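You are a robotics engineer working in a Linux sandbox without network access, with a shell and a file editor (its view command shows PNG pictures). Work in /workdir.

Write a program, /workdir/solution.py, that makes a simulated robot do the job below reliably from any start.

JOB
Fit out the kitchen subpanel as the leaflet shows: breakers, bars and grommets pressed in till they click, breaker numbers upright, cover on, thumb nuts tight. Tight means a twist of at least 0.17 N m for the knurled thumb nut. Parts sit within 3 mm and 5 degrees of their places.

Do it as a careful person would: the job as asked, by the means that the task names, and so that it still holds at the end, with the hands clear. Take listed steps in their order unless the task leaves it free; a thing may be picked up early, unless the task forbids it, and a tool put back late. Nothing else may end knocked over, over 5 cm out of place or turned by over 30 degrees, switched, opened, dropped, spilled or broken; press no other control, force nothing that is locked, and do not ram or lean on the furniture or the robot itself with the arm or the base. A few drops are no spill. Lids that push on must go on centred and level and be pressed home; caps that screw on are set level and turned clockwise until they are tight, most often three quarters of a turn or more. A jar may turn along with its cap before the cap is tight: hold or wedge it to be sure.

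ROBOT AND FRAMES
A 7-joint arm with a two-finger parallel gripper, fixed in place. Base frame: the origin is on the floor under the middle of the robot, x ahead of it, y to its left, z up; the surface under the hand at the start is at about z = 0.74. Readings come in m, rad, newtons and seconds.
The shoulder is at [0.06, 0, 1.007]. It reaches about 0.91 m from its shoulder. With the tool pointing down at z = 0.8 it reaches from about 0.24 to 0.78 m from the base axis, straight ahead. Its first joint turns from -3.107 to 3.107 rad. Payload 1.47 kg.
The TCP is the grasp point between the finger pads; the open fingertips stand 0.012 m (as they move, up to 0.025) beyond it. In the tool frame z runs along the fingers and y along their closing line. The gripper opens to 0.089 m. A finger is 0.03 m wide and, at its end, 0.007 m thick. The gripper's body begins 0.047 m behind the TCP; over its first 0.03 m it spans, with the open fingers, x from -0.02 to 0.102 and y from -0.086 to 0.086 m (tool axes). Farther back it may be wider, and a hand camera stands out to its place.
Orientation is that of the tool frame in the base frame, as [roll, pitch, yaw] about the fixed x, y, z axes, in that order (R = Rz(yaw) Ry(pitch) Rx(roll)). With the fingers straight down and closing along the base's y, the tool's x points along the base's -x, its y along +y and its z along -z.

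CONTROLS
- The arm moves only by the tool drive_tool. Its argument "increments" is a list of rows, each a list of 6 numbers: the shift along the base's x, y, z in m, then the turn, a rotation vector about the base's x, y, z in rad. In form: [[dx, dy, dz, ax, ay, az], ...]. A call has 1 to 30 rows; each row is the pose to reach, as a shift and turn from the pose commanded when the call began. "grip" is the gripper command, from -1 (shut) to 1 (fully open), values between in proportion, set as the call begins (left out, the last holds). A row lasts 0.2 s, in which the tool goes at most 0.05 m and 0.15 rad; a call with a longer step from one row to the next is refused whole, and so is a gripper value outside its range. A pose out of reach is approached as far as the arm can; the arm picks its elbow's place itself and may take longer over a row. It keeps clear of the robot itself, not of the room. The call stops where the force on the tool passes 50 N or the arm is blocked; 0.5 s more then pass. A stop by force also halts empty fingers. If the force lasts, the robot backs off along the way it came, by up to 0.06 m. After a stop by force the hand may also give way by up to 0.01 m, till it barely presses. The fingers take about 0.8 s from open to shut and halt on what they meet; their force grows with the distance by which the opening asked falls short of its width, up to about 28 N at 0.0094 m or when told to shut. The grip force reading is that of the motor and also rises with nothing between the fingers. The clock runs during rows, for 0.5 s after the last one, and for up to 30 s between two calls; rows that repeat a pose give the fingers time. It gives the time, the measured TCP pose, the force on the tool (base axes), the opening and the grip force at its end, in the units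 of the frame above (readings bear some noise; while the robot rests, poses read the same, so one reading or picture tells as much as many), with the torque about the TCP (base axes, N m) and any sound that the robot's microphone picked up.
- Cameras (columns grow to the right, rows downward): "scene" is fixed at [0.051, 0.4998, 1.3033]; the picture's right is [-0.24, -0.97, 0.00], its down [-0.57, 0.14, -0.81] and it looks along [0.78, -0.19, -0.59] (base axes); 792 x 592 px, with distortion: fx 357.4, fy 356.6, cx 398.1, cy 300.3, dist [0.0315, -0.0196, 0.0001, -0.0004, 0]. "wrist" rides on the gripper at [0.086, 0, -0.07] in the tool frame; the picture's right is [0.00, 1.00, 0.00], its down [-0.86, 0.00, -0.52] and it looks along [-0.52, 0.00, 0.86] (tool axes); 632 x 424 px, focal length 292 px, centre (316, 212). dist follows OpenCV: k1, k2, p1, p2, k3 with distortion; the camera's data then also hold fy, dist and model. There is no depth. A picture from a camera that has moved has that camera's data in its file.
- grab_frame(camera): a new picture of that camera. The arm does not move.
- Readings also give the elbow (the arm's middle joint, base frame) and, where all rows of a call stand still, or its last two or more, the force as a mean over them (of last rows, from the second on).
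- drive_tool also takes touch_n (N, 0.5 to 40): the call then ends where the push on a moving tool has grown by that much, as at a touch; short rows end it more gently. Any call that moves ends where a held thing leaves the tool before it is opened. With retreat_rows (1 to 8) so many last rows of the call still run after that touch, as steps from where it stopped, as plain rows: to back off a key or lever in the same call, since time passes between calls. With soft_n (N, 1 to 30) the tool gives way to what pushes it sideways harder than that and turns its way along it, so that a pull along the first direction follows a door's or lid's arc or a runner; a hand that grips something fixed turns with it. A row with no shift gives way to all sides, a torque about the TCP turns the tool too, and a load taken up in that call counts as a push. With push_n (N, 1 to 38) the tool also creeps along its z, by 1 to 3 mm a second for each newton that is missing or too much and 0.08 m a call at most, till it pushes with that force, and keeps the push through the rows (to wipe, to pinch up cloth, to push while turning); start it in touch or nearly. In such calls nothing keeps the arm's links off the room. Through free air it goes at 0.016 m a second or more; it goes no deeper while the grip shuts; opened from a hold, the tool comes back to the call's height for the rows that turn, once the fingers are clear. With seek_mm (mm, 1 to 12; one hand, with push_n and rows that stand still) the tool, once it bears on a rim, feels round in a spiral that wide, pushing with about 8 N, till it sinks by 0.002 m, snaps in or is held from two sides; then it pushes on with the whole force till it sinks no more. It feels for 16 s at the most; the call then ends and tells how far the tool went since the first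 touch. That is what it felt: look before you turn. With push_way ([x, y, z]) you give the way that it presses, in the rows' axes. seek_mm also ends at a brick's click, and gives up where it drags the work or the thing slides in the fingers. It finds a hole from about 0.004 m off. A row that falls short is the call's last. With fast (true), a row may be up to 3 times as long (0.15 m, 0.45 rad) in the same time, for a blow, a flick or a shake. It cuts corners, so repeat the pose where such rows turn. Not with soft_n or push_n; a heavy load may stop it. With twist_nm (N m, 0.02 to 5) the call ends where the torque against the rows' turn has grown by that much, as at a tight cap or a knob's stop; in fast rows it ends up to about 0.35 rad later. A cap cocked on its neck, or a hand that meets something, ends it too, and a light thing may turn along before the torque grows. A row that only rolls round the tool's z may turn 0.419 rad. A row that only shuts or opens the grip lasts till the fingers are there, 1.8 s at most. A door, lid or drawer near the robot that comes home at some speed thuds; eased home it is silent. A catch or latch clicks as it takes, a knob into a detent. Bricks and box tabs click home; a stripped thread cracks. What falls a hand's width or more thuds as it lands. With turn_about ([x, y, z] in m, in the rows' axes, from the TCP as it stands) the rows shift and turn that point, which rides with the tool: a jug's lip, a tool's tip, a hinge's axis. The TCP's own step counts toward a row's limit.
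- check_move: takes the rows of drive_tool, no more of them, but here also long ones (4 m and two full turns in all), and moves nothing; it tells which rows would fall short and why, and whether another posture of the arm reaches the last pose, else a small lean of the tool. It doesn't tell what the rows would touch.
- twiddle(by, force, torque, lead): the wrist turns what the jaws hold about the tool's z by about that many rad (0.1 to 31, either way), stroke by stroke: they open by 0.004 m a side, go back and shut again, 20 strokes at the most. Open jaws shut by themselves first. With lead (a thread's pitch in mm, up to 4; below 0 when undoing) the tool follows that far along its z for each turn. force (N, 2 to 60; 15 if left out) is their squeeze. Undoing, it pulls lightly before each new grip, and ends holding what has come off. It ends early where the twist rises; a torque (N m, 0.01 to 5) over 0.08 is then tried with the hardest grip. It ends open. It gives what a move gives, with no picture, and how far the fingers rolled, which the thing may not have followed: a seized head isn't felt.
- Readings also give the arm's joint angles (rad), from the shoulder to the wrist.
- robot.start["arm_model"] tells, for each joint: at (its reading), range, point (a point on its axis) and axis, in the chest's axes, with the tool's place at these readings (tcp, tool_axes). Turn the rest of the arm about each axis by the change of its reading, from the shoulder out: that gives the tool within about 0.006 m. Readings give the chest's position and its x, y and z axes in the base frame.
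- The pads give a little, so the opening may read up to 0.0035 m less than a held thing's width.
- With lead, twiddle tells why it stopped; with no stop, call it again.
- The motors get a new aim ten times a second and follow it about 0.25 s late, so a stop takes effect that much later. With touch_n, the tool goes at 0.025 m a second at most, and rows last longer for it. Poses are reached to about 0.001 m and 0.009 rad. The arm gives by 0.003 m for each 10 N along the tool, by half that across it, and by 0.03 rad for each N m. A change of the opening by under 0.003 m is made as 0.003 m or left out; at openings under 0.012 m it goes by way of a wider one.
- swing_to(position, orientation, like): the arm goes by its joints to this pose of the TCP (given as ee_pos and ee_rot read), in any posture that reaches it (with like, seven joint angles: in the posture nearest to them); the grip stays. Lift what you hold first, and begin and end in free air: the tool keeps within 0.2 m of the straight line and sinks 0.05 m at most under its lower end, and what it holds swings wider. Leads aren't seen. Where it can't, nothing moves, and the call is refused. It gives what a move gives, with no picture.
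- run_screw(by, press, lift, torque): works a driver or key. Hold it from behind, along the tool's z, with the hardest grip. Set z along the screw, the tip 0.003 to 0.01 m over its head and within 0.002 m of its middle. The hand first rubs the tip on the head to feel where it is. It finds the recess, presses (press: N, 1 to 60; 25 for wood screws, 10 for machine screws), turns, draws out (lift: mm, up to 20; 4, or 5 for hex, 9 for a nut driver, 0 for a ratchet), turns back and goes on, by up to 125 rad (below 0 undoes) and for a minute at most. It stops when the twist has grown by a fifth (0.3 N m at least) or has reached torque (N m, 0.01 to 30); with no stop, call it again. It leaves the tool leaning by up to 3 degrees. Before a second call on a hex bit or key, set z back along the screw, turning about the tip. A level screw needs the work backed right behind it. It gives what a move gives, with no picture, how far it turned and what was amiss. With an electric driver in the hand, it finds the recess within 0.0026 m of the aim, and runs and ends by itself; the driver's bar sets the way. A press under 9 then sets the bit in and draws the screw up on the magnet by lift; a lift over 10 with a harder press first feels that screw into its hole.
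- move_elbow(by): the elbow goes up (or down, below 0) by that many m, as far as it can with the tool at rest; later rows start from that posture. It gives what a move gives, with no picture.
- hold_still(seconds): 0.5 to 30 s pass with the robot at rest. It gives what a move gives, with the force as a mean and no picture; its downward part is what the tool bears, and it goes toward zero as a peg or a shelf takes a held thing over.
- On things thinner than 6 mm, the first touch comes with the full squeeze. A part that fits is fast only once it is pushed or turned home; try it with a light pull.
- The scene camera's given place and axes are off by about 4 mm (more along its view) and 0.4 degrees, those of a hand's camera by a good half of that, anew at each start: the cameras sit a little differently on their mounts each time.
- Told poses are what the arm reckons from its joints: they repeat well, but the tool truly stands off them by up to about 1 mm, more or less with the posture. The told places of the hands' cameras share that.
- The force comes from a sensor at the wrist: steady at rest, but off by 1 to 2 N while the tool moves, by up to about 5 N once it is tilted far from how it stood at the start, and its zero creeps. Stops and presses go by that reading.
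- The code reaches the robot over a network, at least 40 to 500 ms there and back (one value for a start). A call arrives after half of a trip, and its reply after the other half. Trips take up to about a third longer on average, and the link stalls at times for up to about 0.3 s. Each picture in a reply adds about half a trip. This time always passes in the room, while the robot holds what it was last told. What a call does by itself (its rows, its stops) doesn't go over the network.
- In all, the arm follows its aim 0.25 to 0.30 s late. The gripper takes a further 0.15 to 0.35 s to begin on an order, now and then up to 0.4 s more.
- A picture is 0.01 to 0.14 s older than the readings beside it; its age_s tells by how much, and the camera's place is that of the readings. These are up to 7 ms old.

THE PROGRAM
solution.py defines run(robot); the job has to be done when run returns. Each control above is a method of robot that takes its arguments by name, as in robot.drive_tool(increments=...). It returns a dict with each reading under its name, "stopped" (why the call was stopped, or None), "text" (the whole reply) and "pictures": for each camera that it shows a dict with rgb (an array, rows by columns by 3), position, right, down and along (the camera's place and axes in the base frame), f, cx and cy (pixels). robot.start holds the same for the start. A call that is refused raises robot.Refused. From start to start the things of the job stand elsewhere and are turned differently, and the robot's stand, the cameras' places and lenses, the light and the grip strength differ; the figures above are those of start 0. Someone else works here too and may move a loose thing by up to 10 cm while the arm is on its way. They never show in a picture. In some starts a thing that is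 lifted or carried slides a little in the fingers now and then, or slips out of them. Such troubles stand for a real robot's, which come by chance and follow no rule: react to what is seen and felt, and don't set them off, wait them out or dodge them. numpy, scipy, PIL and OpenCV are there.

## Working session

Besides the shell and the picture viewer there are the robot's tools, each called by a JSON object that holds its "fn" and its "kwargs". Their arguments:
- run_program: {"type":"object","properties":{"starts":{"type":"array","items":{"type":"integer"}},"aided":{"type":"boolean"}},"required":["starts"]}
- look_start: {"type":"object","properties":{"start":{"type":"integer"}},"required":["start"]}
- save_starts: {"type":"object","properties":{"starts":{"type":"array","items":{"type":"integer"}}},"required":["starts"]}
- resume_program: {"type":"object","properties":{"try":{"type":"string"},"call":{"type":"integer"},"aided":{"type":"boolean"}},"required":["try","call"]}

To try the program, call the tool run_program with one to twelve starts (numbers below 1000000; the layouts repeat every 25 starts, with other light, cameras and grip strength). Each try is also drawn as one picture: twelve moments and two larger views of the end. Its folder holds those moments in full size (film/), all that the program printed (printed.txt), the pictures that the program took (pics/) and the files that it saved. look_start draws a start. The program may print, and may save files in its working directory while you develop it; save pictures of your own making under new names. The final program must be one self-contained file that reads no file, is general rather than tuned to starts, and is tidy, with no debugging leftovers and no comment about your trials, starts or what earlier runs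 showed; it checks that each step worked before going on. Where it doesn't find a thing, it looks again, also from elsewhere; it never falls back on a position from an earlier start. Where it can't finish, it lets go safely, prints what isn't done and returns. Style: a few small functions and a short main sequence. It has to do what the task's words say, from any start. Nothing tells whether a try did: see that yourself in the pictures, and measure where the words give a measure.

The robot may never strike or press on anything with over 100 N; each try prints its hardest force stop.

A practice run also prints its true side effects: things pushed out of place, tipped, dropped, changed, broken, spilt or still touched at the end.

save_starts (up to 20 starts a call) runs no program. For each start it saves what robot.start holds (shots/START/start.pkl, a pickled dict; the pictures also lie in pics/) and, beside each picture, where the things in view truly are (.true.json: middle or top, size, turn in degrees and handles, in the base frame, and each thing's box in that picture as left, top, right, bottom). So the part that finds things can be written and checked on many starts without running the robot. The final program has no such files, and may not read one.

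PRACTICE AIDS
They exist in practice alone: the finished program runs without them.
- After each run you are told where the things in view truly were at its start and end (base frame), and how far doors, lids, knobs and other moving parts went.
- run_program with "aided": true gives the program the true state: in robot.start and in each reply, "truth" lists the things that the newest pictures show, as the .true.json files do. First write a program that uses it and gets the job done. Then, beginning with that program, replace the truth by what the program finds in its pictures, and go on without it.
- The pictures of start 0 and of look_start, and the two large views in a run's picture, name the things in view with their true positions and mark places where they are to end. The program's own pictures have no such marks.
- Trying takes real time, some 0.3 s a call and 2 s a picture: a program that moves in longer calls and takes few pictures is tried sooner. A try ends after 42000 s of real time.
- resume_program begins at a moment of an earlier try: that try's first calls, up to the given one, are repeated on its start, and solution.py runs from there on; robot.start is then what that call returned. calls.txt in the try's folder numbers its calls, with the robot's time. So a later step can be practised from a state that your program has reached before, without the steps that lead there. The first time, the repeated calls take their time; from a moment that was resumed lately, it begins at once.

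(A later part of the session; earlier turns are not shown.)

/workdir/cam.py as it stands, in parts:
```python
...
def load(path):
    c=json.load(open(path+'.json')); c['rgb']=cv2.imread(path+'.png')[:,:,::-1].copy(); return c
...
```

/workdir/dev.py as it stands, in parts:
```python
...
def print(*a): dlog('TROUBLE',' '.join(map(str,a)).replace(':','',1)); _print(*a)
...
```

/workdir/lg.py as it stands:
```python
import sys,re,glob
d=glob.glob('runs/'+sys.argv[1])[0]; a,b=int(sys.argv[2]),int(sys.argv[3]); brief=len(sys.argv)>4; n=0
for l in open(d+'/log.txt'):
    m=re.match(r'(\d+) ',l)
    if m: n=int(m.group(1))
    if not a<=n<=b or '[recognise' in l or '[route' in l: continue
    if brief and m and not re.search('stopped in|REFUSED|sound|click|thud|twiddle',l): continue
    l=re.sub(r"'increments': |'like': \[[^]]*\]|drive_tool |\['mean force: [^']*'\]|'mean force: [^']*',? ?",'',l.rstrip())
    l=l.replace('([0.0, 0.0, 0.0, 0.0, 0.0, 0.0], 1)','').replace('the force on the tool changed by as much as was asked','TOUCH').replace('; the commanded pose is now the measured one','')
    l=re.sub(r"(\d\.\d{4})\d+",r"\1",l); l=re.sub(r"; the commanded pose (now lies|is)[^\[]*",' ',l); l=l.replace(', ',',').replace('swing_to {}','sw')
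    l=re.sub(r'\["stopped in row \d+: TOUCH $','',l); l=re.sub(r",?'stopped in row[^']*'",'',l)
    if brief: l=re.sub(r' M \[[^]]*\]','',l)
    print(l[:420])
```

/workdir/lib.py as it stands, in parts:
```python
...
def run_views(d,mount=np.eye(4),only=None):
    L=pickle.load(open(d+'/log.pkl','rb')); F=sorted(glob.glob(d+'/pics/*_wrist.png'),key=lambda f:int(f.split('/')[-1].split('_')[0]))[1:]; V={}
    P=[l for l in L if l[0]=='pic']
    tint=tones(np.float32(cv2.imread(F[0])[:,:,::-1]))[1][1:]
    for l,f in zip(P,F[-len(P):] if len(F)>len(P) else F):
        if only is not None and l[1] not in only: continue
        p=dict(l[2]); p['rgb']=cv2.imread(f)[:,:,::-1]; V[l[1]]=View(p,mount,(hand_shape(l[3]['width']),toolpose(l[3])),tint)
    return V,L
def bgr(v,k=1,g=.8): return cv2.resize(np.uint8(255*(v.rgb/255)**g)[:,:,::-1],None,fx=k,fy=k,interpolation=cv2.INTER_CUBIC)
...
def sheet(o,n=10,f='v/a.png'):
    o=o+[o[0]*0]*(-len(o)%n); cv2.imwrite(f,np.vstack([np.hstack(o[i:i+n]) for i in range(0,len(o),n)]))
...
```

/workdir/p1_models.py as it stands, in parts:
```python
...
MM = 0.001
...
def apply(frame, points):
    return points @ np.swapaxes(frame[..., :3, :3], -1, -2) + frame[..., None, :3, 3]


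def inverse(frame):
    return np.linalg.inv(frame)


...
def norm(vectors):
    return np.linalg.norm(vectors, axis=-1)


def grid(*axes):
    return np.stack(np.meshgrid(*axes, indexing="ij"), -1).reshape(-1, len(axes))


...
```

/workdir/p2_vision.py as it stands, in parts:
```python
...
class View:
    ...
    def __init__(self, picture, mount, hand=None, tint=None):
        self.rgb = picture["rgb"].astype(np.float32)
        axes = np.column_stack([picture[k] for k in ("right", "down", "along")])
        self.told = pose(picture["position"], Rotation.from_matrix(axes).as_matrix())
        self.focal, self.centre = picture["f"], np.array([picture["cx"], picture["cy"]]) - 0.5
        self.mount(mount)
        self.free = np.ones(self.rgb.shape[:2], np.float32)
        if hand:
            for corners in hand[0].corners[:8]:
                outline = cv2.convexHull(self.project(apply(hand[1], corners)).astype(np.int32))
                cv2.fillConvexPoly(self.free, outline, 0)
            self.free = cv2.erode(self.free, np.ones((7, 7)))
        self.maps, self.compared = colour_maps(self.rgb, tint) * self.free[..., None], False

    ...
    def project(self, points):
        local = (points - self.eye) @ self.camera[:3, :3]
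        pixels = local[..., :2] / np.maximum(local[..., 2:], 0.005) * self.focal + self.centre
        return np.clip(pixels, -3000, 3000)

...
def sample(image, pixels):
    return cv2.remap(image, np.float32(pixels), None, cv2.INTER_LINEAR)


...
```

View /workdir/v/a.png

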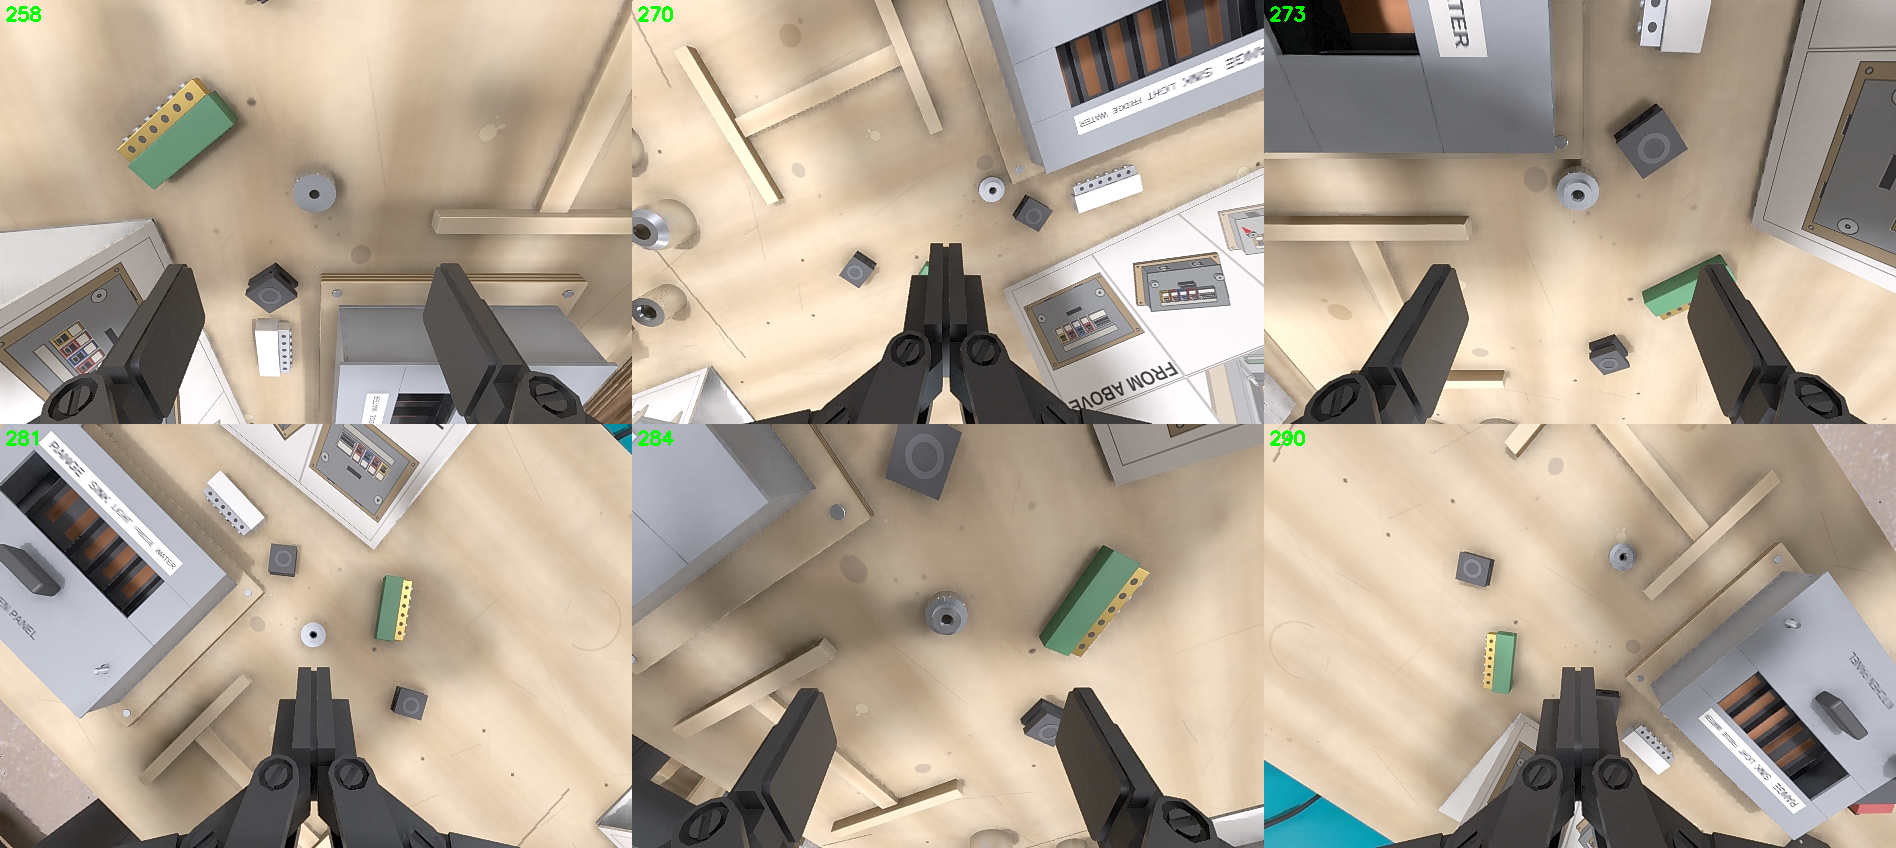

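```bash
cd /workdir && export OMP_NUM_THREADS=1 OPENBLAS_NUM_THREADS=1; cat > tm.py <<'E'
from lib import *
o=[]
for d in sorted(glob.glob('runs/017*'))+[f'runs/016_start{s}' for s in (56,67,72,66,51)]:
    L=pickle.load(open(d+'/log.pkl','rb')); st=[l for l in L if l[0]=='state'][0]; panel,mount=st[1:3]; c=apply(panel,np.array([[.29,-.055,.012]]))[0]
    n0=[l[5] for l in L if l[0]=='pick' and l[6]==9][-1]
    P=[l for l in L if l[0]=='pic' and l[1]>n0]
    def merit(l):
        r=c-l[2]['position']; return np.dot(r/norm(r),l[2]['along'])+.3*(-r[2]/norm(r))+.2*(np.dot(r,l[2]['down'])<0)-(norm(r)<.25)
    l=max(P,key=merit); v=run_views(d,mount,[l[1]])[0][l[1]]
    g=grid(np.arange(70,-170,-1),np.arange(150,450),[12])[:,[1,0,2]]*MM; im=sample(bgr(v),v.project(apply(panel,g)).reshape(240,300,2))
    for x in (182,398): im[::4,x-150]=(0,0,255)
    for y in (-140,30): im[70-y,::4]=(0,0,255)
    cv2.putText(im,d[-2:]+str(((inverse(panel)@st[4][9])[:2,3]*1e3).round()),(2,12),0,.45,(255,0,0),1); o.append(im)
sheet(o,5)
E
python3 tm.py
```

```text
(no output)
```

View /workdir/v/a.png

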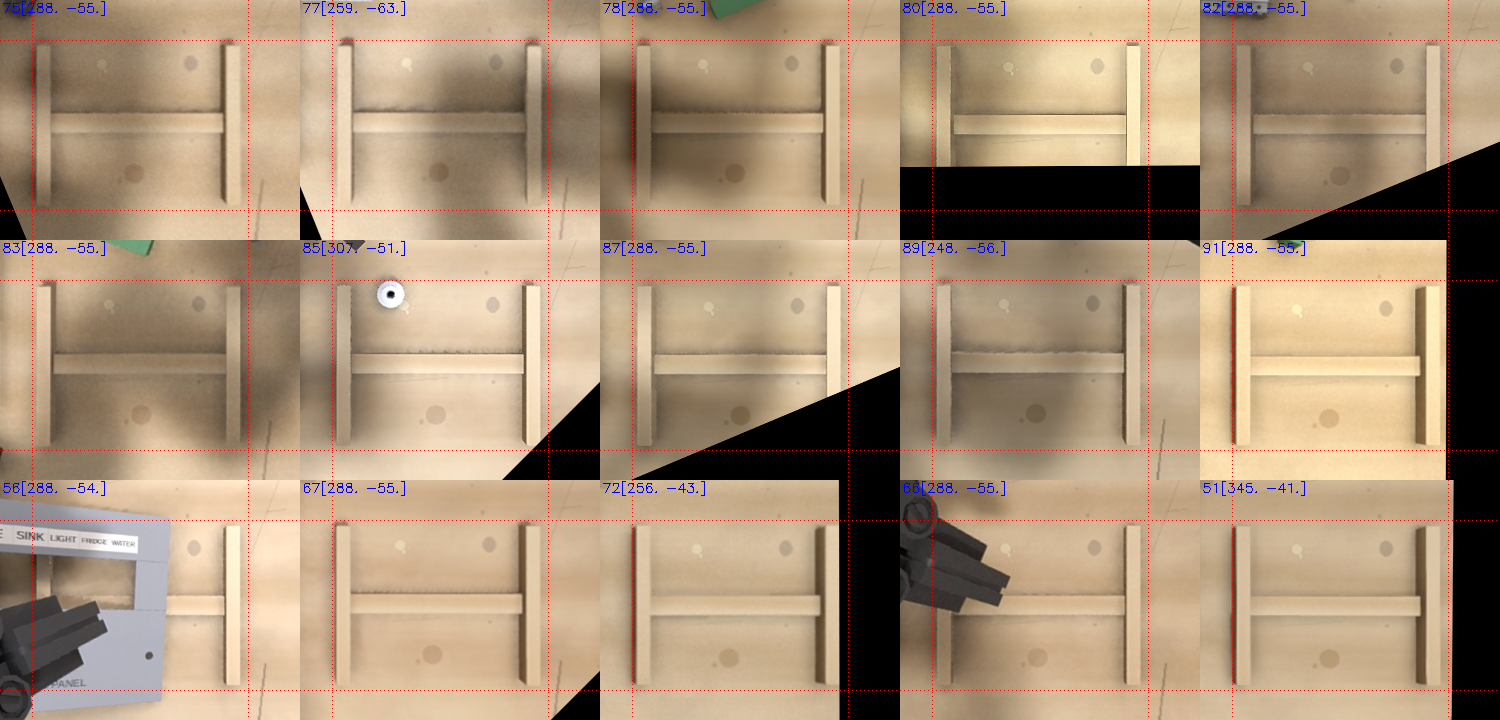

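```bash
cd /workdir && export OMP_NUM_THREADS=1 OPENBLAS_NUM_THREADS=1; python3 lt.py 017_start75 "panel cover" 15 215 | cut -c1-600; python3 lt.py 017_start85 "panel cover" 15 100 | cut -c1-600; python3 lt.py 017_start83 "panel cover" 15 60 | cut -c1-600; grep -n "cover it does not go" runs/016_start65/log.txt; cat gv.py
```

```text
#16 T[287, -55, 23]t0 calibrate 540.4,154.3,740.6,-90.0,-0.1,-0.3,0.85,-2.3,-1.26,0.68,1.24,-0.07 search -351.0,17.3,11.9,0.9,-70.1,-90.8 search -287.4,-152.7,12.8,1.0,-72.1,-90.9 search -161.5,-132.1,12.5,0.3,4.5,-89.9 search -179.0,11.5,11.8,0.5,51.4,-89.5 search 299.9,208.1,5.4,89.5,-50.2,90.4 search 287.9,-55.4,12.2,0.0,-0.3,0.1 search -229.6,148.5,-0.7,84.5,-0.3,0.1 search 176.1,140.3,6.0,-89.7,-14.2,-90.0 search 302.1,115.8,7.2,89.3,-61.8,90.7 search 176.3,85.1,7.5,-89.1,68.6,-89.1 search -282.5,-10.5,0.5,180.0,-0.3,0.1 search -264.2,235.4,-0.9,-168.0,-0.3,0.1 #19 #22 sight 287.8,-55.1,1
MOVE cover 12 1.6 True tilt 0 left 0.1 w0.0129 DROP cover own
 TROUBLE cover it slipped out of the fingers
 #32 T[189, -48, 58]t20 recognise_astray 1 views 0.70 #34 #36 recognise_astray 3 views 0.70 search_astray False,False,186.4,-46.7,48.3,-1.6,5.3,19.9 #39 T[242, -63, 21]t2 sight 208.1,-61.6,12.5,-1.8,-0.5,2.0 #42 sight 208.3,-61.7,12.6,-1.8,-0.4,2.2 
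MOVE cover 12 1.7 True tilt 2 left -0.2 w0.0129 #48 T[32, 0, 152]t1 gauge 1.6 0.  0. -0.9 14.9 -2.8 left 15.5 left 10.8 left 10.8 left 10.8 left 10.7 left 10.7 left 10.9 left 10.7 left 10.8 left 10.8 left 10.6 left 10.7 left 10.6 left 10.6 left 10.5 left 10.7 left 10.6 left 10.8 left 10.7 left 9.7 TROUBLE cover it does not go into its place
 #94 T[242, -62, 21]t2 search 175.9,85.7,7.5,-89.1,69.7,-89.1 #97 sight 206.5,-60.7,12.6,-1.8,-0.4,2.2 
MOVE cover 12 3.2 True tilt -2 left -0.1 w0.0129 #103 T[35, 0, 152]t1 gauge -1.2 -0.1  0.2 -0.3 -21.3 -3.6 left 11.0 left 11.0 left 10.9 left 11.2 left 10.7 left 10.8 left 10.7 left 11.1 left 10.8 left 10.9 left 10.8 left 10.9 left 10.9 left 11.2 left 10.9 left 11.0 left 10.9 left 10.9 left 11.1 left 9.9 TROUBLE cover it does not go into its place
 #149 T[243, -61, 21]t2 #152 sight 209.1,-59.7,12.3,-2.0,-0.3,2.2 #155 sight 209.3,-59.8,12.6,-2.0,-0.4,2.2 #158 sight 209.2,-59.8,12.6,-2.0,-0.3,2.2 
MOVE cover 12 3.2 True tilt 2 left 0.2 w0.0129 #165 T[33, 0, 152]t1 gauge 1.2 0.  0.4 -0.8 9.9 -2.7 left 12.8 left 10.5 left 10.5 left 10.6 left 10.5 left 10.6 left 10.3 left 10.6 left 10.3 left 10.5 left 10.5 left 10.5 left 10.4 left 10.6 left 10.5 left 10.7 left 10.4 left 10.6 left 10.4 left 9.7 TROUBLE cover it does not go into its place
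 #211 search 242.8,-60.8,11.3,-2.2,-0.3,0.1 #214 sight 243.5,-61.1,11.0,-2.1,-0.0,2.2 
MOVE cover 12 5.2 True tilt -2 left 0.0
#15 T[307, -51, 24]t0 calibrate 540.4,205.2,740.1,-90.0,-0.0,-0.2,0.12,0.25,1.4,2.53,3.85,4.74 search -180.0,-32.8,11.8,0.3,-44.7,-90.2 search -378.5,-101.6,12.2,179.7,-19.3,90.1 search -96.8,-171.9,12.5,0.5,-56.2,-90.4 search -259.2,-149.9,12.3,179.7,29.0,89.9 search 242.3,183.2,6.1,89.7,-36.3,90.2 search 307.2,-51.2,12.4,-175.0,-0.3,0.0 search -247.3,118.8,-0.5,15.6,-0.3,0.0 search 49.6,162.8,6.3,-82.7,88.1,-82.6 search 120.0,135.3,7.6,89.7,-38.8,90.2 search 330.6,143.8,7.5,89.5,60.5,89.6 search -318.3,47.9,-0.0,-168.0,-0.2,0.0 search 28.0,-119.6,0.6,-180.0,-0.2,0.0 #18 #21 sight 307.2,-51.4
MOVE cover 12 1.6 True tilt 0 left 0.1 w0.0128 DROP cover own
 TROUBLE cover it slipped out of the fingers
 #31 T[115, -19, 74]t0 recognise_astray 1 views 0.74 #33 #35 recognise_astray 3 views 0.76 search_astray False,True,115.2,-18.6,62.6,-175.0,-0.1,0.0 #38 sight 115.7,-18.6,62.8,-175.0,-0.1,0.1 
MOVE cover 12 1.5 True tilt 0 astray left -0.1 w0.0132 #44 T[0, 0, 153]t0 gauge -0.3 -0.3 0.4 0.9 -2.4 0.8 left 8.1 left 8.2 left 8.1 left 8.2 left 8.1 left 7.9 left 8.1 left 8.1 left 8.1 left 8.2 left 10.9 left 8.0 left 8.2 left 8.0 left 11.1 left 8.0 left 9.4 left 13.7 left 14.4 left 15.0 TROUBLE cover it does not go into its place
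 #90 T[115, -18, 74]t0 recognise_astray 1 views 0.71 #92 #94 recognise_astray 3 views 0.74 search_astray False,True,115.2,-17.8,62.8,-175.1,-0.3,0.1 #97 sight 115.1,-18.1,62.8,-175.1,-0.2,-0.0 
MOVE cover 12 1.5 True tilt 0 astray left -0.1 w0.0132
#18 T[287, -56, 24]t0 calibrate 440.3,154.3,740.0,-89.9,-0.1,-0.1,0.86,-0.45,-2.29,-2.72,-2.91,-1.03 search -353.3,61.0,12.0,177.9,87.3,88.0 search -321.1,126.9,11.8,179.9,-49.3,90.2 search -198.7,141.1,11.6,179.8,67.0,89.8 search -163.6,-157.8,12.1,179.8,-57.3,90.2 search 263.0,66.9,6.6,89.8,-69.4,90.3 search 288.3,-55.0,12.0,0.0,-0.1,0.1 search -278.1,-100.3,0.4,117.5,-0.1,0.1 search 304.6,308.6,6.1,85.8,88.8,85.9 search 306.3,149.7,7.6,89.9,-18.4,90.1 search -156.9,22.9,0.3,179.9,-0.1,0.1 search 94.0,134.7,-0.2,-168.1,-0.1,0.1 #21 #24 sight 288.0,-54.9,12.0,-0.0,0.0,0.1 
MOVE cover 12 1.9 True tilt 0 left 0.5 w0.0127 DROP cover own
 TROUBLE cover it slipped out of the fingers
 #34 T[95, -14, 84]t13 search 115.1,-150.3,8.3,89.9,15.9,90.0 recognise_astray 1 views 0.73 #36 #38 recognise_astray 3 views 0.72 search_astray False,True,98.6,-16.0,73.0,0.8,-8.0,-9.9 #41 sight 98.5,-15.8,73.4,0.8,-8.2,-10.0 
MOVE cover 12 1.4 True tilt -10 astray left -0.2 w0.0127 #47 T[-1, 0, 153]t0 gauge 0.5 0.2 -0. -1.6 3.9 -1.9 left 2.9 left 7.1 seated 0.2 0.3 0.9 5.2 -1.5 2.9 #54 T[-1, 0, 74]t0 #58 sight -156.4,23.3,0.3,179.9,-0.1,0.1 
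MOVE left nut 27 1.8 False tilt 0 left -0.2 w0.0267
875:TROUBLE cover it does not go into its place
956:TROUBLE cover it does not go into its place
# gauge overlays: RUN:picid ...
from lib import *
o=[]
for a in sys.argv[1:]:
    d,i=a.split(':'); d=glob.glob('runs/'+d)[0]; L=pickle.load(open(d+'/log.pkl','rb'))
    for k in map(int,i.split(',')):
        st=[l for l in L if l[0]=='gauge' and l[5]==k][0]; V,_=run_views(d,st[2],[k]); v=V[k]; p=parts_in_order()[st[6]]
        fr=v.told@inverse(CAMERA)@inverse(st[7]); c=apply(fr,p.shape.middle[None])[0]
        o+=[crop(v,p.shape,fr,a.split('_')[1][:7]+f' {k}',c,380,dr=False),crop(v,p.shape,fr,'',c,380)]
        T=[t for t in [l for l in L if l[0]=='pic' and l[1]==k][0][4] if key(p) in t['name'] and norm(np.array(t['centre'])-c)<.02]
        print(k,p.name,(c*1e3).round(1),[(t['centre'],t['yaw'],t['tilt']) for t in T])
sheet(o,4)
```

```bash
cd /workdir && export OMP_NUM_THREADS=1 OPENBLAS_NUM_THREADS=1; python3 - <<'E'
import glob,re
for d in sorted(glob.glob('runs/01[567]*')):
    on=False; s=''
    for l in open(d+'/log.txt'):
        if l.startswith('MOVE'):
            if on and 'L' in s: print(d[5:8],d[-2:],s[:250])
            on=l.startswith('MOVE cover'); s=''; g=False
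        elif on:
            if l.startswith('   gauge'): g=True; s+=re.sub(r'\s+',' ',l[8:].strip().split(']')[0])+'] '
            if l.startswith('   panel off'): s+='P'+re.sub(r'\s+',' ',l[12:].strip())
            if l.startswith('   left') and g: s+=' L'+l.split()[1]
            if l.startswith('   seated'): s+=' S'+re.sub(r'\s+',' ',l[9:].strip())
E
python3 lg.py 017_start85 43 50 | cut -c1-200;
```

```text
015 24 0.62 [-0.2 0. 0.4 3.5 -1.2 -1.4] P0.67 [ 0.2 -0. 0. -0. 0. -0.1] L0.4 S[ 0.4 0.1 0.4 1.1 -2.4 -3.3]
015 25 0.6 [ 0.5 -0.2 0. 2.5 2.1 -0.6] P0.69 [-0.2 -0.1 -0.5 -0.4 0.2 0.3] L1.0 S[-0.2 0.2 1. -0.9 -2.3 1.8]
015 27 0.71 [ 0.6 0.3 0.4 2.3 0.1 -1.6] P0.74 [-0. 0.4 -0.4 -0.1 0.2 -0.5] L0.7 S[ 0. 0. 0.7 1.2 -3.5 -0.8]
015 28 0.7 [ 0.5 0. 0.1 1.2 -1.2 -0.8] P0.78 [ 0.2 -0.2 -0.3 -0.2 -0. -0.1] L0.7 S[-0. 0.1 0.7 1. 0.3 3.6]
015 29 0.65 [ 0.3 -0. -0.1 2.6 -1.1 0.5] P0.76 [-0.2 0.1 -0. -0.1 0. 0.5] L0.6 S[ 0.4 -0.1 0.6 0.9 -2.3 0.2]
015 30 0.72 [ 0.1 -0.7 0.2 1.5 -1.4 0.2] P0.77 [ 0.2 -0.5 -0.2 -0.2 -0.1 0.2] L0.5 S[ 0.2 -0.1 0.4 3.3 0.8 0.7]
015 32 0.67 [ 0.8 -0.2 -0.4 3.7 0.7 0.5] P0.72 [ 0.3 -0.2 -0.1 -0.2 -0.1 0.8] L0.6 S[-0.1 0.3 0.6 2.7 -2.3 -0.2]
015 33 0.65 [-0.2 -0.5 -0.1 2.4 2. -1.1] P0.75 [ 0.3 -0.2 -0.3 -0.3 0.2 0.3] L0.9 S[ 0.3 -0.6 0.8 -2.7 -2.6 0.7]
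015 34 0.67 [ 0.5 0.2 0. 3.2 3.9 -1.8] P0.72 [ 0.2 -0. -0. -0.1 0. 0.1] L0.5 S[-0.1 0. 0.5 -0.2 -1.7 1.6]
015 36 0.67 [ 0.1 -0.1 0. 3.7 0.8 -0.4] P0.74 [ 0.7 -0.3 -0.2 -0.2 -0.1 -0.2] L0.7 S[ 0.1 0.4 0.7 -0.1 -2.8 1.8]
015 37 0.68 [-0.2 0.1 0.3 1.8 -1.8 -1.1] P0.74 [-0.1 0.2 0. 0. 0. 0.2] L0.3 S[ 0.5 0.3 0.3 -0.1 -1.9 -0. ]
015 46 0.66 [-0.3 -0.3 -0.3 2.1 3.4 1.2] P0.75 [ 0.1 -0.3 -0.1 -0.2 -0.1 0.5] L0.8 S[-0.3 0.4 0.7 -0.4 -1.6 1. ]
016 51 0.63 [-0.4 0. 0.6 1.1 5.4 -0.9] P0.72 [ 0.2 -0.4 -0.2 -0.2 -0. 0.1] L0.6 S[-0. 0.3 0.5 0.1 -1.3 0.7]
016 52 0.61 [ 0.1 -0.3 0.7 1.4 -2. 3.2] P0.68 [ 0. -0.5 -0.2 -0.3 0.1 0.9] L0.9 S[-0.5 0.4 0.9 2.4 -2.9 -0.2]
016 59 0.64 [ 0.9 0. 0.4 3.5 1.9 -1.6] P0.7 [ 0.1 -0.1 -0. -0.1 -0. 0.3] L0.5 S[ 0.1 0.3 0.4 1.4 -4.7 4. ]
016 60 0.75 [-0. -0.3 0.6 -1.1 -6.5 0. ] P0.73 [ 0.1 0.2 -0.1 0.1 0.1 0. ] L0.4 S[ 0.1 0.1 0.4 -0.8 1.7 0.8]
016 63 0.59 [ 0.3 -0.1 0.6 -0.7 -1.2 -1. ] P0.7 [ 0.2 0.1 -0.1 0.1 -0. -0. ] L0.6 S[ 0.1 -0.1 0.5 0.6 -1.1 0.7]
016 65 0.66 [ -0. -0.3 -1.8 0.8 -25.4 0.4] P0.75 [-0.2 -0.3 -0.2 -0.2 0.1 0.7] L19.3 L19.5 L19.7 L19.6 L19.5 L19.5 L19.3 L19.3 L19.5 L19.4 L19.7 L19.4 L19.4 L19.5 L19.4 L19.4 L19.5 L19.4 L19.5
016 65 0.64 [ 0.9 0.1 0.1 -0.1 2.4 0.9] P0.64 [-0.3 0.2 -0.1 0.1 0.1 -0.4] L23.0 L22.0 L22.0 L21.7 L21.2 L20.5 L21.0 L21.0 L20.6 L20.7 L20.3 L20.3 L19.9 L20.0 L19.8 L20.0 L19.4 L19.9 L20.4
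016 65 0.73 [-0.3 -0.2 -0.7 2.6 3.2 1. ] P0.74 [-0.2 -0.1 -0.1 -0.2 0. 0.8] L0.7 S[ 0.4 -0.1 0.7 -0.8 -2.1 1.5]
016 66 0.64 [-0.6 0.5 -0. -3.3 -0. -0.9] P0.68 [-0.1 0.1 -0.1 0.2 0. -0.8] L1.1 S[-0. 0.7 1. 0.1 -3. 0.3]
016 72 0.55 [-0.2 0.2 0.2 1.5 1.1 0.2] P0.63 [-0.2 0.5 -0.2 0.1 0.2 -0.1] L0.8 S[ 0.1 -0. 0.8 1.7 -0.9 -0.4]
017 75 [ 1.6 0. 0. -0.9 14.9 -2.8]  L15.5 L10.8 L10.8 L10.8 L10.7 L10.7 L10.9 L10.7 L10.8 L10.8 L10.6 L10.7 L10.6 L10.6 L10.5 L10.7 L10.6 L10.8 L10.7 L9.7
017 75 [ -1.2 -0.1 0.2 -0.3 -21.3 -3.6]  L11.0 L11.0 L10.9 L11.2 L10.7 L10.8 L10.7 L11.1 L10.8 L10.9 L10.8 L10.9 L10.9 L11.2 L10.9 L11.0 L10.9 L10.9 L11.1 L9.9
017 75 [ 1.2 0. 0.4 -0.8 9.9 -2.7]  L12.8 L10.5 L10.5 L10.6 L10.5 L10.6 L10.3 L10.6 L10.3 L10.5 L10.5 L10.5 L10.4 L10.6 L10.5 L10.7 L10.4 L10.6 L10.4 L9.7
017 75 [-0.6 -0. 0.1 -2.1 0.3 0.6]  L3.0 L7.0 S[ 0. -0.1 0.6 -1.3 -0.9 0.7]
017 77 [ 0. 0.3 0.7 -4.1 -7.4 1.1]  L2.4 L6.4 S[ 0.3 0.6 0.5 0.1 -1.3 1.4]
017 78 [-0.1 -0.1 0.3 -0.3 1.7 -0.8]  L2.4 L6.3 S[-0.2 0.3 0.3 1.5 -1.9 -2.2]
017 80 [ 0.2 -0.1 0.4 -3.9 2.9 -1.5]  L2.5 L6.5 S[ 0.5 -0.4 0.3 1.3 1.3 1.7]
017 82 [ 0.3 0.3 -0.1 -3.3 -0.7 0.6]  L2.6 L6.5 S[ 0.8 0.1 0.5 3. -1.4 -4.2]
017 83 [ 0.5 0.2 -0. -1.6 3.9 -1.9]  L2.9 L7.1 S[ 0.2 0.3 0.9 5.2 -1.5 2.9]
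017 85 [-0.3 -0.3 0.4 0.9 -2.4 0.8]  L8.1 L8.2 L8.1 L8.2 L8.1 L7.9 L8.1 L8.1 L8.1 L8.2 L10.9 L8.0 L8.2 L8.0 L11.1 L8.0 L9.4 L13.7 L14.4 L15.0
017 85 [ 0. -0.1 0.1 -2.6 -1.5 1. ]  L2.7 L6.7 S[-0.3 0.2 0.7 1.7 0.2 -4.8]
017 87 [ 0.5 0.2 -0.5 -1.3 4.8 -0.9]  L2.5 L6.5 S[-0.5 0.4 0.4 2.2 -0.1 0. ]
017 89 [-0.4 0. 0. -1.3 -2.8 -0.6]  L2.4 L6.4 S[-0. 0.7 0.7 2.4 -4. 2.1]
017 91 [-0.5 0.3 0. -1.3 6.6 -1.9]  L3.0 L7.0 S[ 0.1 0.6 0.8 2.4 2.2 -5.6]
43 {} t 109.6 [0.5138,0.2046,0.9131] F [-0.2,-0.1,-3.4] M [0.02,0.03,0.0] w 0.0128 28.0
44 pic
   gauge [-0.3 -0.3  0.4  0.9 -2.4  0.8]
45 {([-0.4,-0.0,-81.8,-2.7,1.2,0.8],26),'touch_n': 3} t 117.3 [0.5136,0.2057,0.8394] F [-0.1,0.1,-2.0] M [0.12,-0.1,-0.01] w 0.0128 27.7  stopped in row 21: TOUCH 
   left 8.1
46 {([0.0,0.0,4.0,0.0,0.0,0.0],1)} t 118.3 [0.5133,0.2058,0.8433] F [-0.1,0.0,-3.5] M [0.01,0.03,-0.02] w 0.0128 28.2
47 {([-0.0,-0.7,-12.1,-0.0,0.0,0.0],15),'touch_n': 3} t 121.2 [0.514,0.2045,0.8395] F [-0.1,0.1,-2.7] M [0.06,0.02,-0.01] w 0.0128 27.3  stopped in row 10: TOUCH 
   left 8.2
48 {([0.0,0.0,4.0,0.0,0.0,0.0],1)} t 122.3 [0.5136,0.2043,0.8433] F [-0.3,0.1,-3.3] M [-0.01,0.01,0.0] w 0.0128 28.0
49 {([0.0,1.4,-12.2,-0.0,-0.0,-0.0],15),'touch_n': 3} t 125.0 [0.514,0.2062,0.8394] F [-0.3,-0.2,-2.5] M [0.12,0.04,0.02] w 0.0128 28.0  stopped in row 9: TOUCH 
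   left 8.1
50 {([0.0,0.0,4.0,0.0,0.0,0.0],1)} t 126.1 [0.5132,0.2059,0.8429] F [-0.3,-0.1,-3.7] M [0.03,0.02,0.0] w 0.0128 27.7
```

```bash
cd /workdir && ls && wc -l p*.py && cat build.sh && cat p1_models.py
```

```text
__pycache__
base.py
build.sh
cam.py
dev.py
dr.py
e1.py
e2.py
e3.py
ed.py
fb.py
gb.py
go.py
gv.py
lg.py
lib.py
lt.py
m1.py
m2.py
m3.py
m4.py
meas.py
ns.py
old
p1_models.py
p2_vision.py
p3_arm.py
p4_bench.py
p5_plan.py
p6_job.py
p7_main.py
pics
pr.py
rp.py
rq.py
runs
shots
so.py
solution.py
start0
sv.py
t1.py
t10.py
t11.py
t12.py
t13.py
t14.py
t15.py
t16.py
t17.py
t18.py
t19.py
t2.py
t3.py
t4.py
t5.py
t6.py
t7.py
t8.py
t9.py
tab.py
tab2.py
tc.py
td.py
tm.py
tn.py
tp.py
tq.py
tr.py
tri.py
ts.py
tu.py
tu2.py
tu3.py
tv.py
tv2.py
tv3.py
tv4.py
tv5.py
tv6.py
tw.py
v
x_drop.py
x_job.py
x_nc.py
x_nut.py
x_survey.py
x_up.py
  228 p1_models.py
  395 p2_vision.py
  168 p3_arm.py
  201 p4_bench.py
  243 p5_plan.py
  228 p6_job.py
   20 p7_main.py
   18 pr.py
 1501 total
if [ "$1" = final ]; then cat p[1-9]_*.py > solution.py; else cat p[1-9]_*.py dev.py ${1:-x_job.py} > solution.py; fi; python3 -m py_compile solution.py
"""Fits out the kitchen subpanel: breakers, bars, grommets, cover and thumb nuts.

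Every thing is a few coloured blocks. The wrist camera finds it by those colours and fixes its
pose by the blocks' edges; grips and paths are tested against the same blocks.
Poses are 4 x 4 matrices. Shapes are written in mm; all else is in m, rad and N.
"""
import contextlib
import itertools
from dataclasses import dataclass

import cv2
import numpy as np
from scipy.ndimage import map_coordinates
from scipy.optimize import least_squares
from scipy.spatial.transform import Rotation

MM = 0.001
TABLE = 0.74
WIDEST = 0.089
X, Y, Z = np.eye(3)
CORNERS = np.array(list(itertools.product((0, 1), repeat=3)))
WOOD, DARK, PALE, GREY, RED, BLUE, YELLOW, GREEN, ANY, SHINY = range(10)


class Trouble(Exception):
    """A step did not work."""


class Refusal(Trouble):
    """The robot would not make a move."""


# ---------------------------------------------------------------- poses

def pose(position=(0, 0, 0), turn=(0, 0, 0)):
    """Pose from a position and a rotation vector or matrix."""
    result = np.eye(4)
    result[:3, :3] = turn if np.ndim(turn) == 2 else Rotation.from_rotvec(turn).as_matrix()
    result[:3, 3] = position
    return result


def apply(frame, points):
    return points @ np.swapaxes(frame[..., :3, :3], -1, -2) + frame[..., None, :3, 3]


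def inverse(frame):
    return np.linalg.inv(frame)


def moved(frame, shift=(0, 0, 0), turn=(0, 0, 0)):
    """The frame shifted, and turned about its own origin, in base axes."""
    return pose(frame[:3, 3] + shift, Rotation.from_rotvec(turn).as_matrix() @ frame[:3, :3])


def offset(start, goal):
    """Shift and rotation vector that take start to goal."""
    turn = Rotation.from_matrix(goal[:3, :3] @ start[:3, :3].T).as_rotvec()
    return np.r_[goal[:3, 3] - start[:3, 3], turn]


def norm(vectors):
    return np.linalg.norm(vectors, axis=-1)


def grid(*axes):
    return np.stack(np.meshgrid(*axes, indexing="ij"), -1).reshape(-1, len(axes))


# ---------------------------------------------------------------- shapes

class Shape:
    """Blocks (x0, x1, y0, y1, z0, z1, colour), of which the first `sharp` have visible edges,
    and rings (x, y, z, axis, radius). The origin is the middle of the underside. `rests` are the
    axes that may point up, `fold` is how often it repeats in a turn about z, `key` its main colour."""

    def __init__(self, blocks, rings=(), sharp=None, spacing=3, rests=(Z,), odd=(), fold=1, key=GREY):
        self.rests, self.odd, self.key = rests, odd, key
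        self.twins = np.array([pose(turn=Z * 2 * np.pi * k / fold) for k in range(fold)])
        blocks = np.array(blocks, float)
        self.blocks = np.sort(blocks[:, :6].reshape(-1, 3, 2)).transpose(0, 2, 1) * MM
        self.centres, self.halves = self.blocks.mean(1), np.diff(self.blocks, axis=1)[:, 0] / 2
        self.colours = blocks[:, 6].astype(int)
        self.corners = self.blocks[:, :1] + CORNERS * np.diff(self.blocks, axis=1)
        self.bounds = np.array([self.blocks.min((0, 1)), self.blocks.max((0, 1))])
        self.middle = self.bounds.mean(0)
        self.size = norm(self.bounds[1] - self.bounds[0])
        edges = []
        for corners in self.corners[:sharp]:
            for a, b in itertools.combinations(corners, 2):
                count = int(norm(b - a) / (spacing * MM))
                if np.count_nonzero(b - a) == 1:
                    edges += [(a + (b - a) * (i + 0.5) / count, b - a) for i in range(count)]
        self.straight = len(edges)
        for *centre, axis, radius in rings:
            u, v = np.roll(np.eye(3), -axis, 0)[1:] * radius * MM
            for a in np.linspace(0, 2 * np.pi, int(8 + 2.5 * radius), endpoint=False):
                edges.append((np.array(centre) * MM + u * np.cos(a) + v * np.sin(a),
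                              v * np.cos(a) - u * np.sin(a)))
        self.edges, self.tangents = np.array(edges).reshape(-1, 2, 3).transpose(1, 0, 2)

    def resting(self, up, place, yaw):
        """Pose on a level surface, with the direction `up` upward and the middle over `place`."""
        side = np.cross(np.eye(3)[np.abs(up).argmin()], up)
        frame = pose(turn=Z * yaw) @ pose(turn=np.array([side, np.cross(up, side), up * norm(side)]) / norm(side))
        frame[:3, 3] = place - frame[:3, :3] @ self.middle
        frame[2, 3] = place[2] - (self.corners @ up).min()
        return frame

    def directions(self):
        """Directions all round it, about 18 degrees apart, but none that its symmetry repeats."""
        for slope in np.linspace(0, np.pi, 11):
            count = max(1, round(20 * np.sin(slope) / len(self.twins)))
            for bearing in np.arange(count) * 2 * np.pi / len(self.twins) / count:
                yield np.r_[np.sin(slope) * np.array([np.cos(bearing), np.sin(bearing)]), np.cos(slope)]


def breaker_shape(colour, half):
    toggle = 5 if half < 20 else half - 1.7
    return Shape([(-half, half, -37.2, 37.2, 0, 38, DARK), (-half, half, -22.2, 22.2, 38, 53, colour),
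                  (0.7 - half, half - 0.7, -21, -3, 53, 53.2, PALE), (-toggle, toggle, 10, 17, 53, 62, DARK),
                  (2.7 - half, half - 2.7, 1, 20, 53, 53.1, DARK)],
                 [(x, y, z, 0, 2) for x in (-half, half) for y, z in ((28, 28), (-28, 10))], sharp=4,
                 rests=(Z, X, -X), odd=(Y, -Y), key=colour)


def bar_shape(colour, metal):
    screws = range(-25, 26, 10)
    return Shape([(-35, 35, -7, 7, 0, 20, colour), (-33, 33, -5, 5, 20, 29, metal)]
                 + [(x - 2.6, x + 2.6, -2.6, 2.6, 29, 30, PALE) for x in screws],
                 [(x, *ring) for x in screws for ring in ((-5, 24.5, 1, 2), (5, 24.5, 1, 2), (0, 30, 2, 3))],
                 sharp=2, spacing=2, rests=(Z, Y), odd=(-Z,), fold=2, key=colour)


def panel_shape():
    blocks = [(x - 6.2, x + 6.2, -0.2, 50.2, 22, 22.1, WOOD) for x in range(-70, 71, 28)]
    blocks += [(-115, 115, 87, 90, 12, 61.8, GREY), (-115, 115, -90, -87, 12, 38, GREY),
               (-44, 44, -90, -87, 38, 61.8, GREY), (-115, 115, -90, 90, 12, 15, GREY),
               (-85.5, 85.5, -16, 66, 15, 22, DARK)]
    for s in (-1, 1):
        colour = GREEN if s > 0 else GREY
        blocks += [(s * 112, s * 115, -90, 90, 12, 61.8, GREY), (s * 66, s * 115, -90, -87, 38, 61.8, GREY),
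                   (s * 83.3, s * 85.5, -16, 66, 22, 30, DARK), (-85.5, 85.5, 25 + s * 39, 25 + s * 41, 22, 30, DARK)]
        for k in (-1, 1):
            blocks += [(s * 9.8, s * 86.2, k * 8.2 - 50, k * 10.2 - 50, 15, 22, colour),
                       (s * 48 + k * 36.2, s * 48 + k * 38.2, -60.2, -39.8, 15, 22, colour)]
    sharp = len(blocks)
    blocks += [(x - 0.8, x + 0.8, -14, 64, 22, 30, DARK) for x in (-28, 0, 28, 56)]
    blocks += [(x - r, x + r, -45 - r, -45 + r, 15, z, GREY) for x in (-102, 102) for r, z in ((5.5, 62), (2, 76))]
    blocks += [(-140, 140, -106, 106, 0, 12, WOOD)]
    return Shape(blocks, [(x, -45, 76.6, 2, 2.3) for x in (-102, 102)], sharp, spacing=6)


PANEL = panel_shape()
GROMMET = Shape([(-15, 15, -8.2, -2.7, 0, 28, DARK), (-15, 15, 2.7, 8.2, 0, 28, DARK),
                 (-9.8, 9.8, -2.7, 2.7, 4, 28, DARK)],
                [(0, y, 15.7, 1, r) for y in (-8.4, 8.4) for r in (6, 9)], spacing=1.5,
                rests=(Y, Z, -Z, X), fold=2)
NUT = Shape([(-x, x, -y, y, 5.2, 16, SHINY) for x, y in ((13, 3.4), (11.5, 6.7), (6.7, 11.5), (3.4, 13))]
            + [(-6.3, 6.3, -6.3, 6.3, 0, 5.2, SHINY), (-2.2, 2.2, -2.2, 2.2, -0.1, 16.1, DARK)],
            [(0, 0, z, 2, r) for z, r in ((16, 3.15), (16, 3.2), (16, 13.5), (5.1, 13.5), (0, 9), (0, 4.1))],
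            sharp=0, rests=(Z, -Z), odd=(X,), fold=12)
COVER = Shape([(-118, 118, -93, 0.8, 0, 2, GREY), (-118, 118, 49.2, 93, 0, 2, GREY),
               (-118, -84, 0.8, 49.2, 0, 2, GREY), (84, 118, 0.8, 49.2, 0, 2, GREY),
               (-84.2, 84.2, 56, 72, 2, 2.1, PALE), (-24.6, 24.6, -31.7, -20.3, 2, 23.5, DARK)],
              [(x, -45, 2, 2, 4.1) for x in (-102, 102)], spacing=4)
LEAFLET = Shape([(-210, 210, 0, 1, 0, 282, GREY)]
                + [(-208, 208, y, y + 60, 0, z, ANY) for y, z in ((1, 280), (61, 210), (121, 140))],
                sharp=1, spacing=8)
LINK = Shape([(-45, 45, -45, 45, -45, 45, ANY)], sharp=0)

# Zones to keep out of, in the panel's frame: the kits on either side and the cover's rails, the room
# that the leaflet may take till it has been seen, and the layer in which loose things lie.
NEIGHBOURS = Shape([(475, 1200, -125, 35, 0, 45, ANY), (555, 1200, -140, 170, 0, 45, ANY),
                    (615, 1200, -140, 170, 0, 200, ANY),
                    (555, 1200, 165, 450, 0, 285, ANY), (-555, -1200, 40, 450, 0, 130, ANY),
                    (182, 398, -140, 30, 0, 12, ANY)], sharp=0)
BEHIND_PANEL = Shape([(-300, 300, 140, 450, 0, 180, ANY), (-300, 300, 200, 450, 180, 280, ANY)], sharp=0)
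BENCH_TOP = Shape([(-2000, 2000, -2000, 2000, -500, 0, ANY)], sharp=0)
LOW_LAYER = Shape([(-2000, 2000, -2000, 2000, -500, 58, ANY)], sharp=0)


@dataclass(eq=False)
class Part:
    """`seat` is its place in the panel. To fit it, the fingers close across its y, `width` apart,
    with their tips at `tips`; it meets the rim of its place `entry` over the seat and is inside
    under `depth`. To move it about they take one of the blocks `handles`. A part is `astray` if it
    does not lie flat on the bench."""
    name: str
    shape: Shape
    seat: tuple
    tips: tuple
    width: float
    handles: list
    entry: float
    depth: float
    frame: np.ndarray = None
    lost: bool = True
    astray: bool = False
    fitted: bool = False

    def __post_init__(self):
        self.seat, self.tips = pose(np.array(self.seat) * MM), np.array(self.tips) * MM
        self.width, self.entry, self.depth = self.width * MM, self.entry * MM, self.depth * MM
        self.handles = np.reshape(self.handles, (-1, 3, 2)).transpose(0, 2, 1) * MM

    @property
    def middle(self):
        return apply(self.frame, self.shape.middle[None])[0]


def parts_in_order():
    """What the leaflet shows, step by step. The panel's x is to the right, its y to the back."""
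    breakers = [Part(f"{name} breaker", breaker_shape(colour, half - 0.3), (x, 25, 22), (0, 0, 41), 45,
                     [(-half, half, -37.5, 37.5, 0, 38), (-half, half, -22.5, 7.5, 0, 53.2),
                      (-half, half, -22.5, 22.5, 38, 53)], 10, 4)
                for name, colour, half, x in (("grey", GREY, 26, -56), ("left red", RED, 12, -14), ("blue", BLUE, 12, 14),
                                              ("right red", RED, 12, 42), ("yellow", YELLOW, 12, 70))]
    bars = [Part(f"{name} bar", bar_shape(colour, metal), (x, -50, 15), (0, 0, 12), 14,
                 [(-35, 35, -7, 7, 0, 20), (-33, 33, -5, 5, 0, 30)], 9, 5.5)
            for name, colour, metal, x in (("white", PALE, GREY, -48), ("green", GREEN, YELLOW, 48))]
    sides = (("left", -1), ("right", 1))
    grommets = [Part(f"{name} grommet", GROMMET, (55 * s, -88.5, 34), (0, 0, 12), 16.4,
                     [(-15, 15, -8.2, 8.2, 0, 28)], 24, 8) for name, s in sides]
    cover = Part("cover", COVER, (0, 0, 62), (0, -26, 6), 12, [], 15, 4)
    nuts = [Part(f"{name} nut", NUT, (102 * s, -45, 64), (0, 0, 4), 27, [(-13.5, 13.5, -13.5, 13.5, 0, 16)], 13, 11)
            for name, s in sides]
    return breakers + bars + grommets + [cover] + nuts
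```

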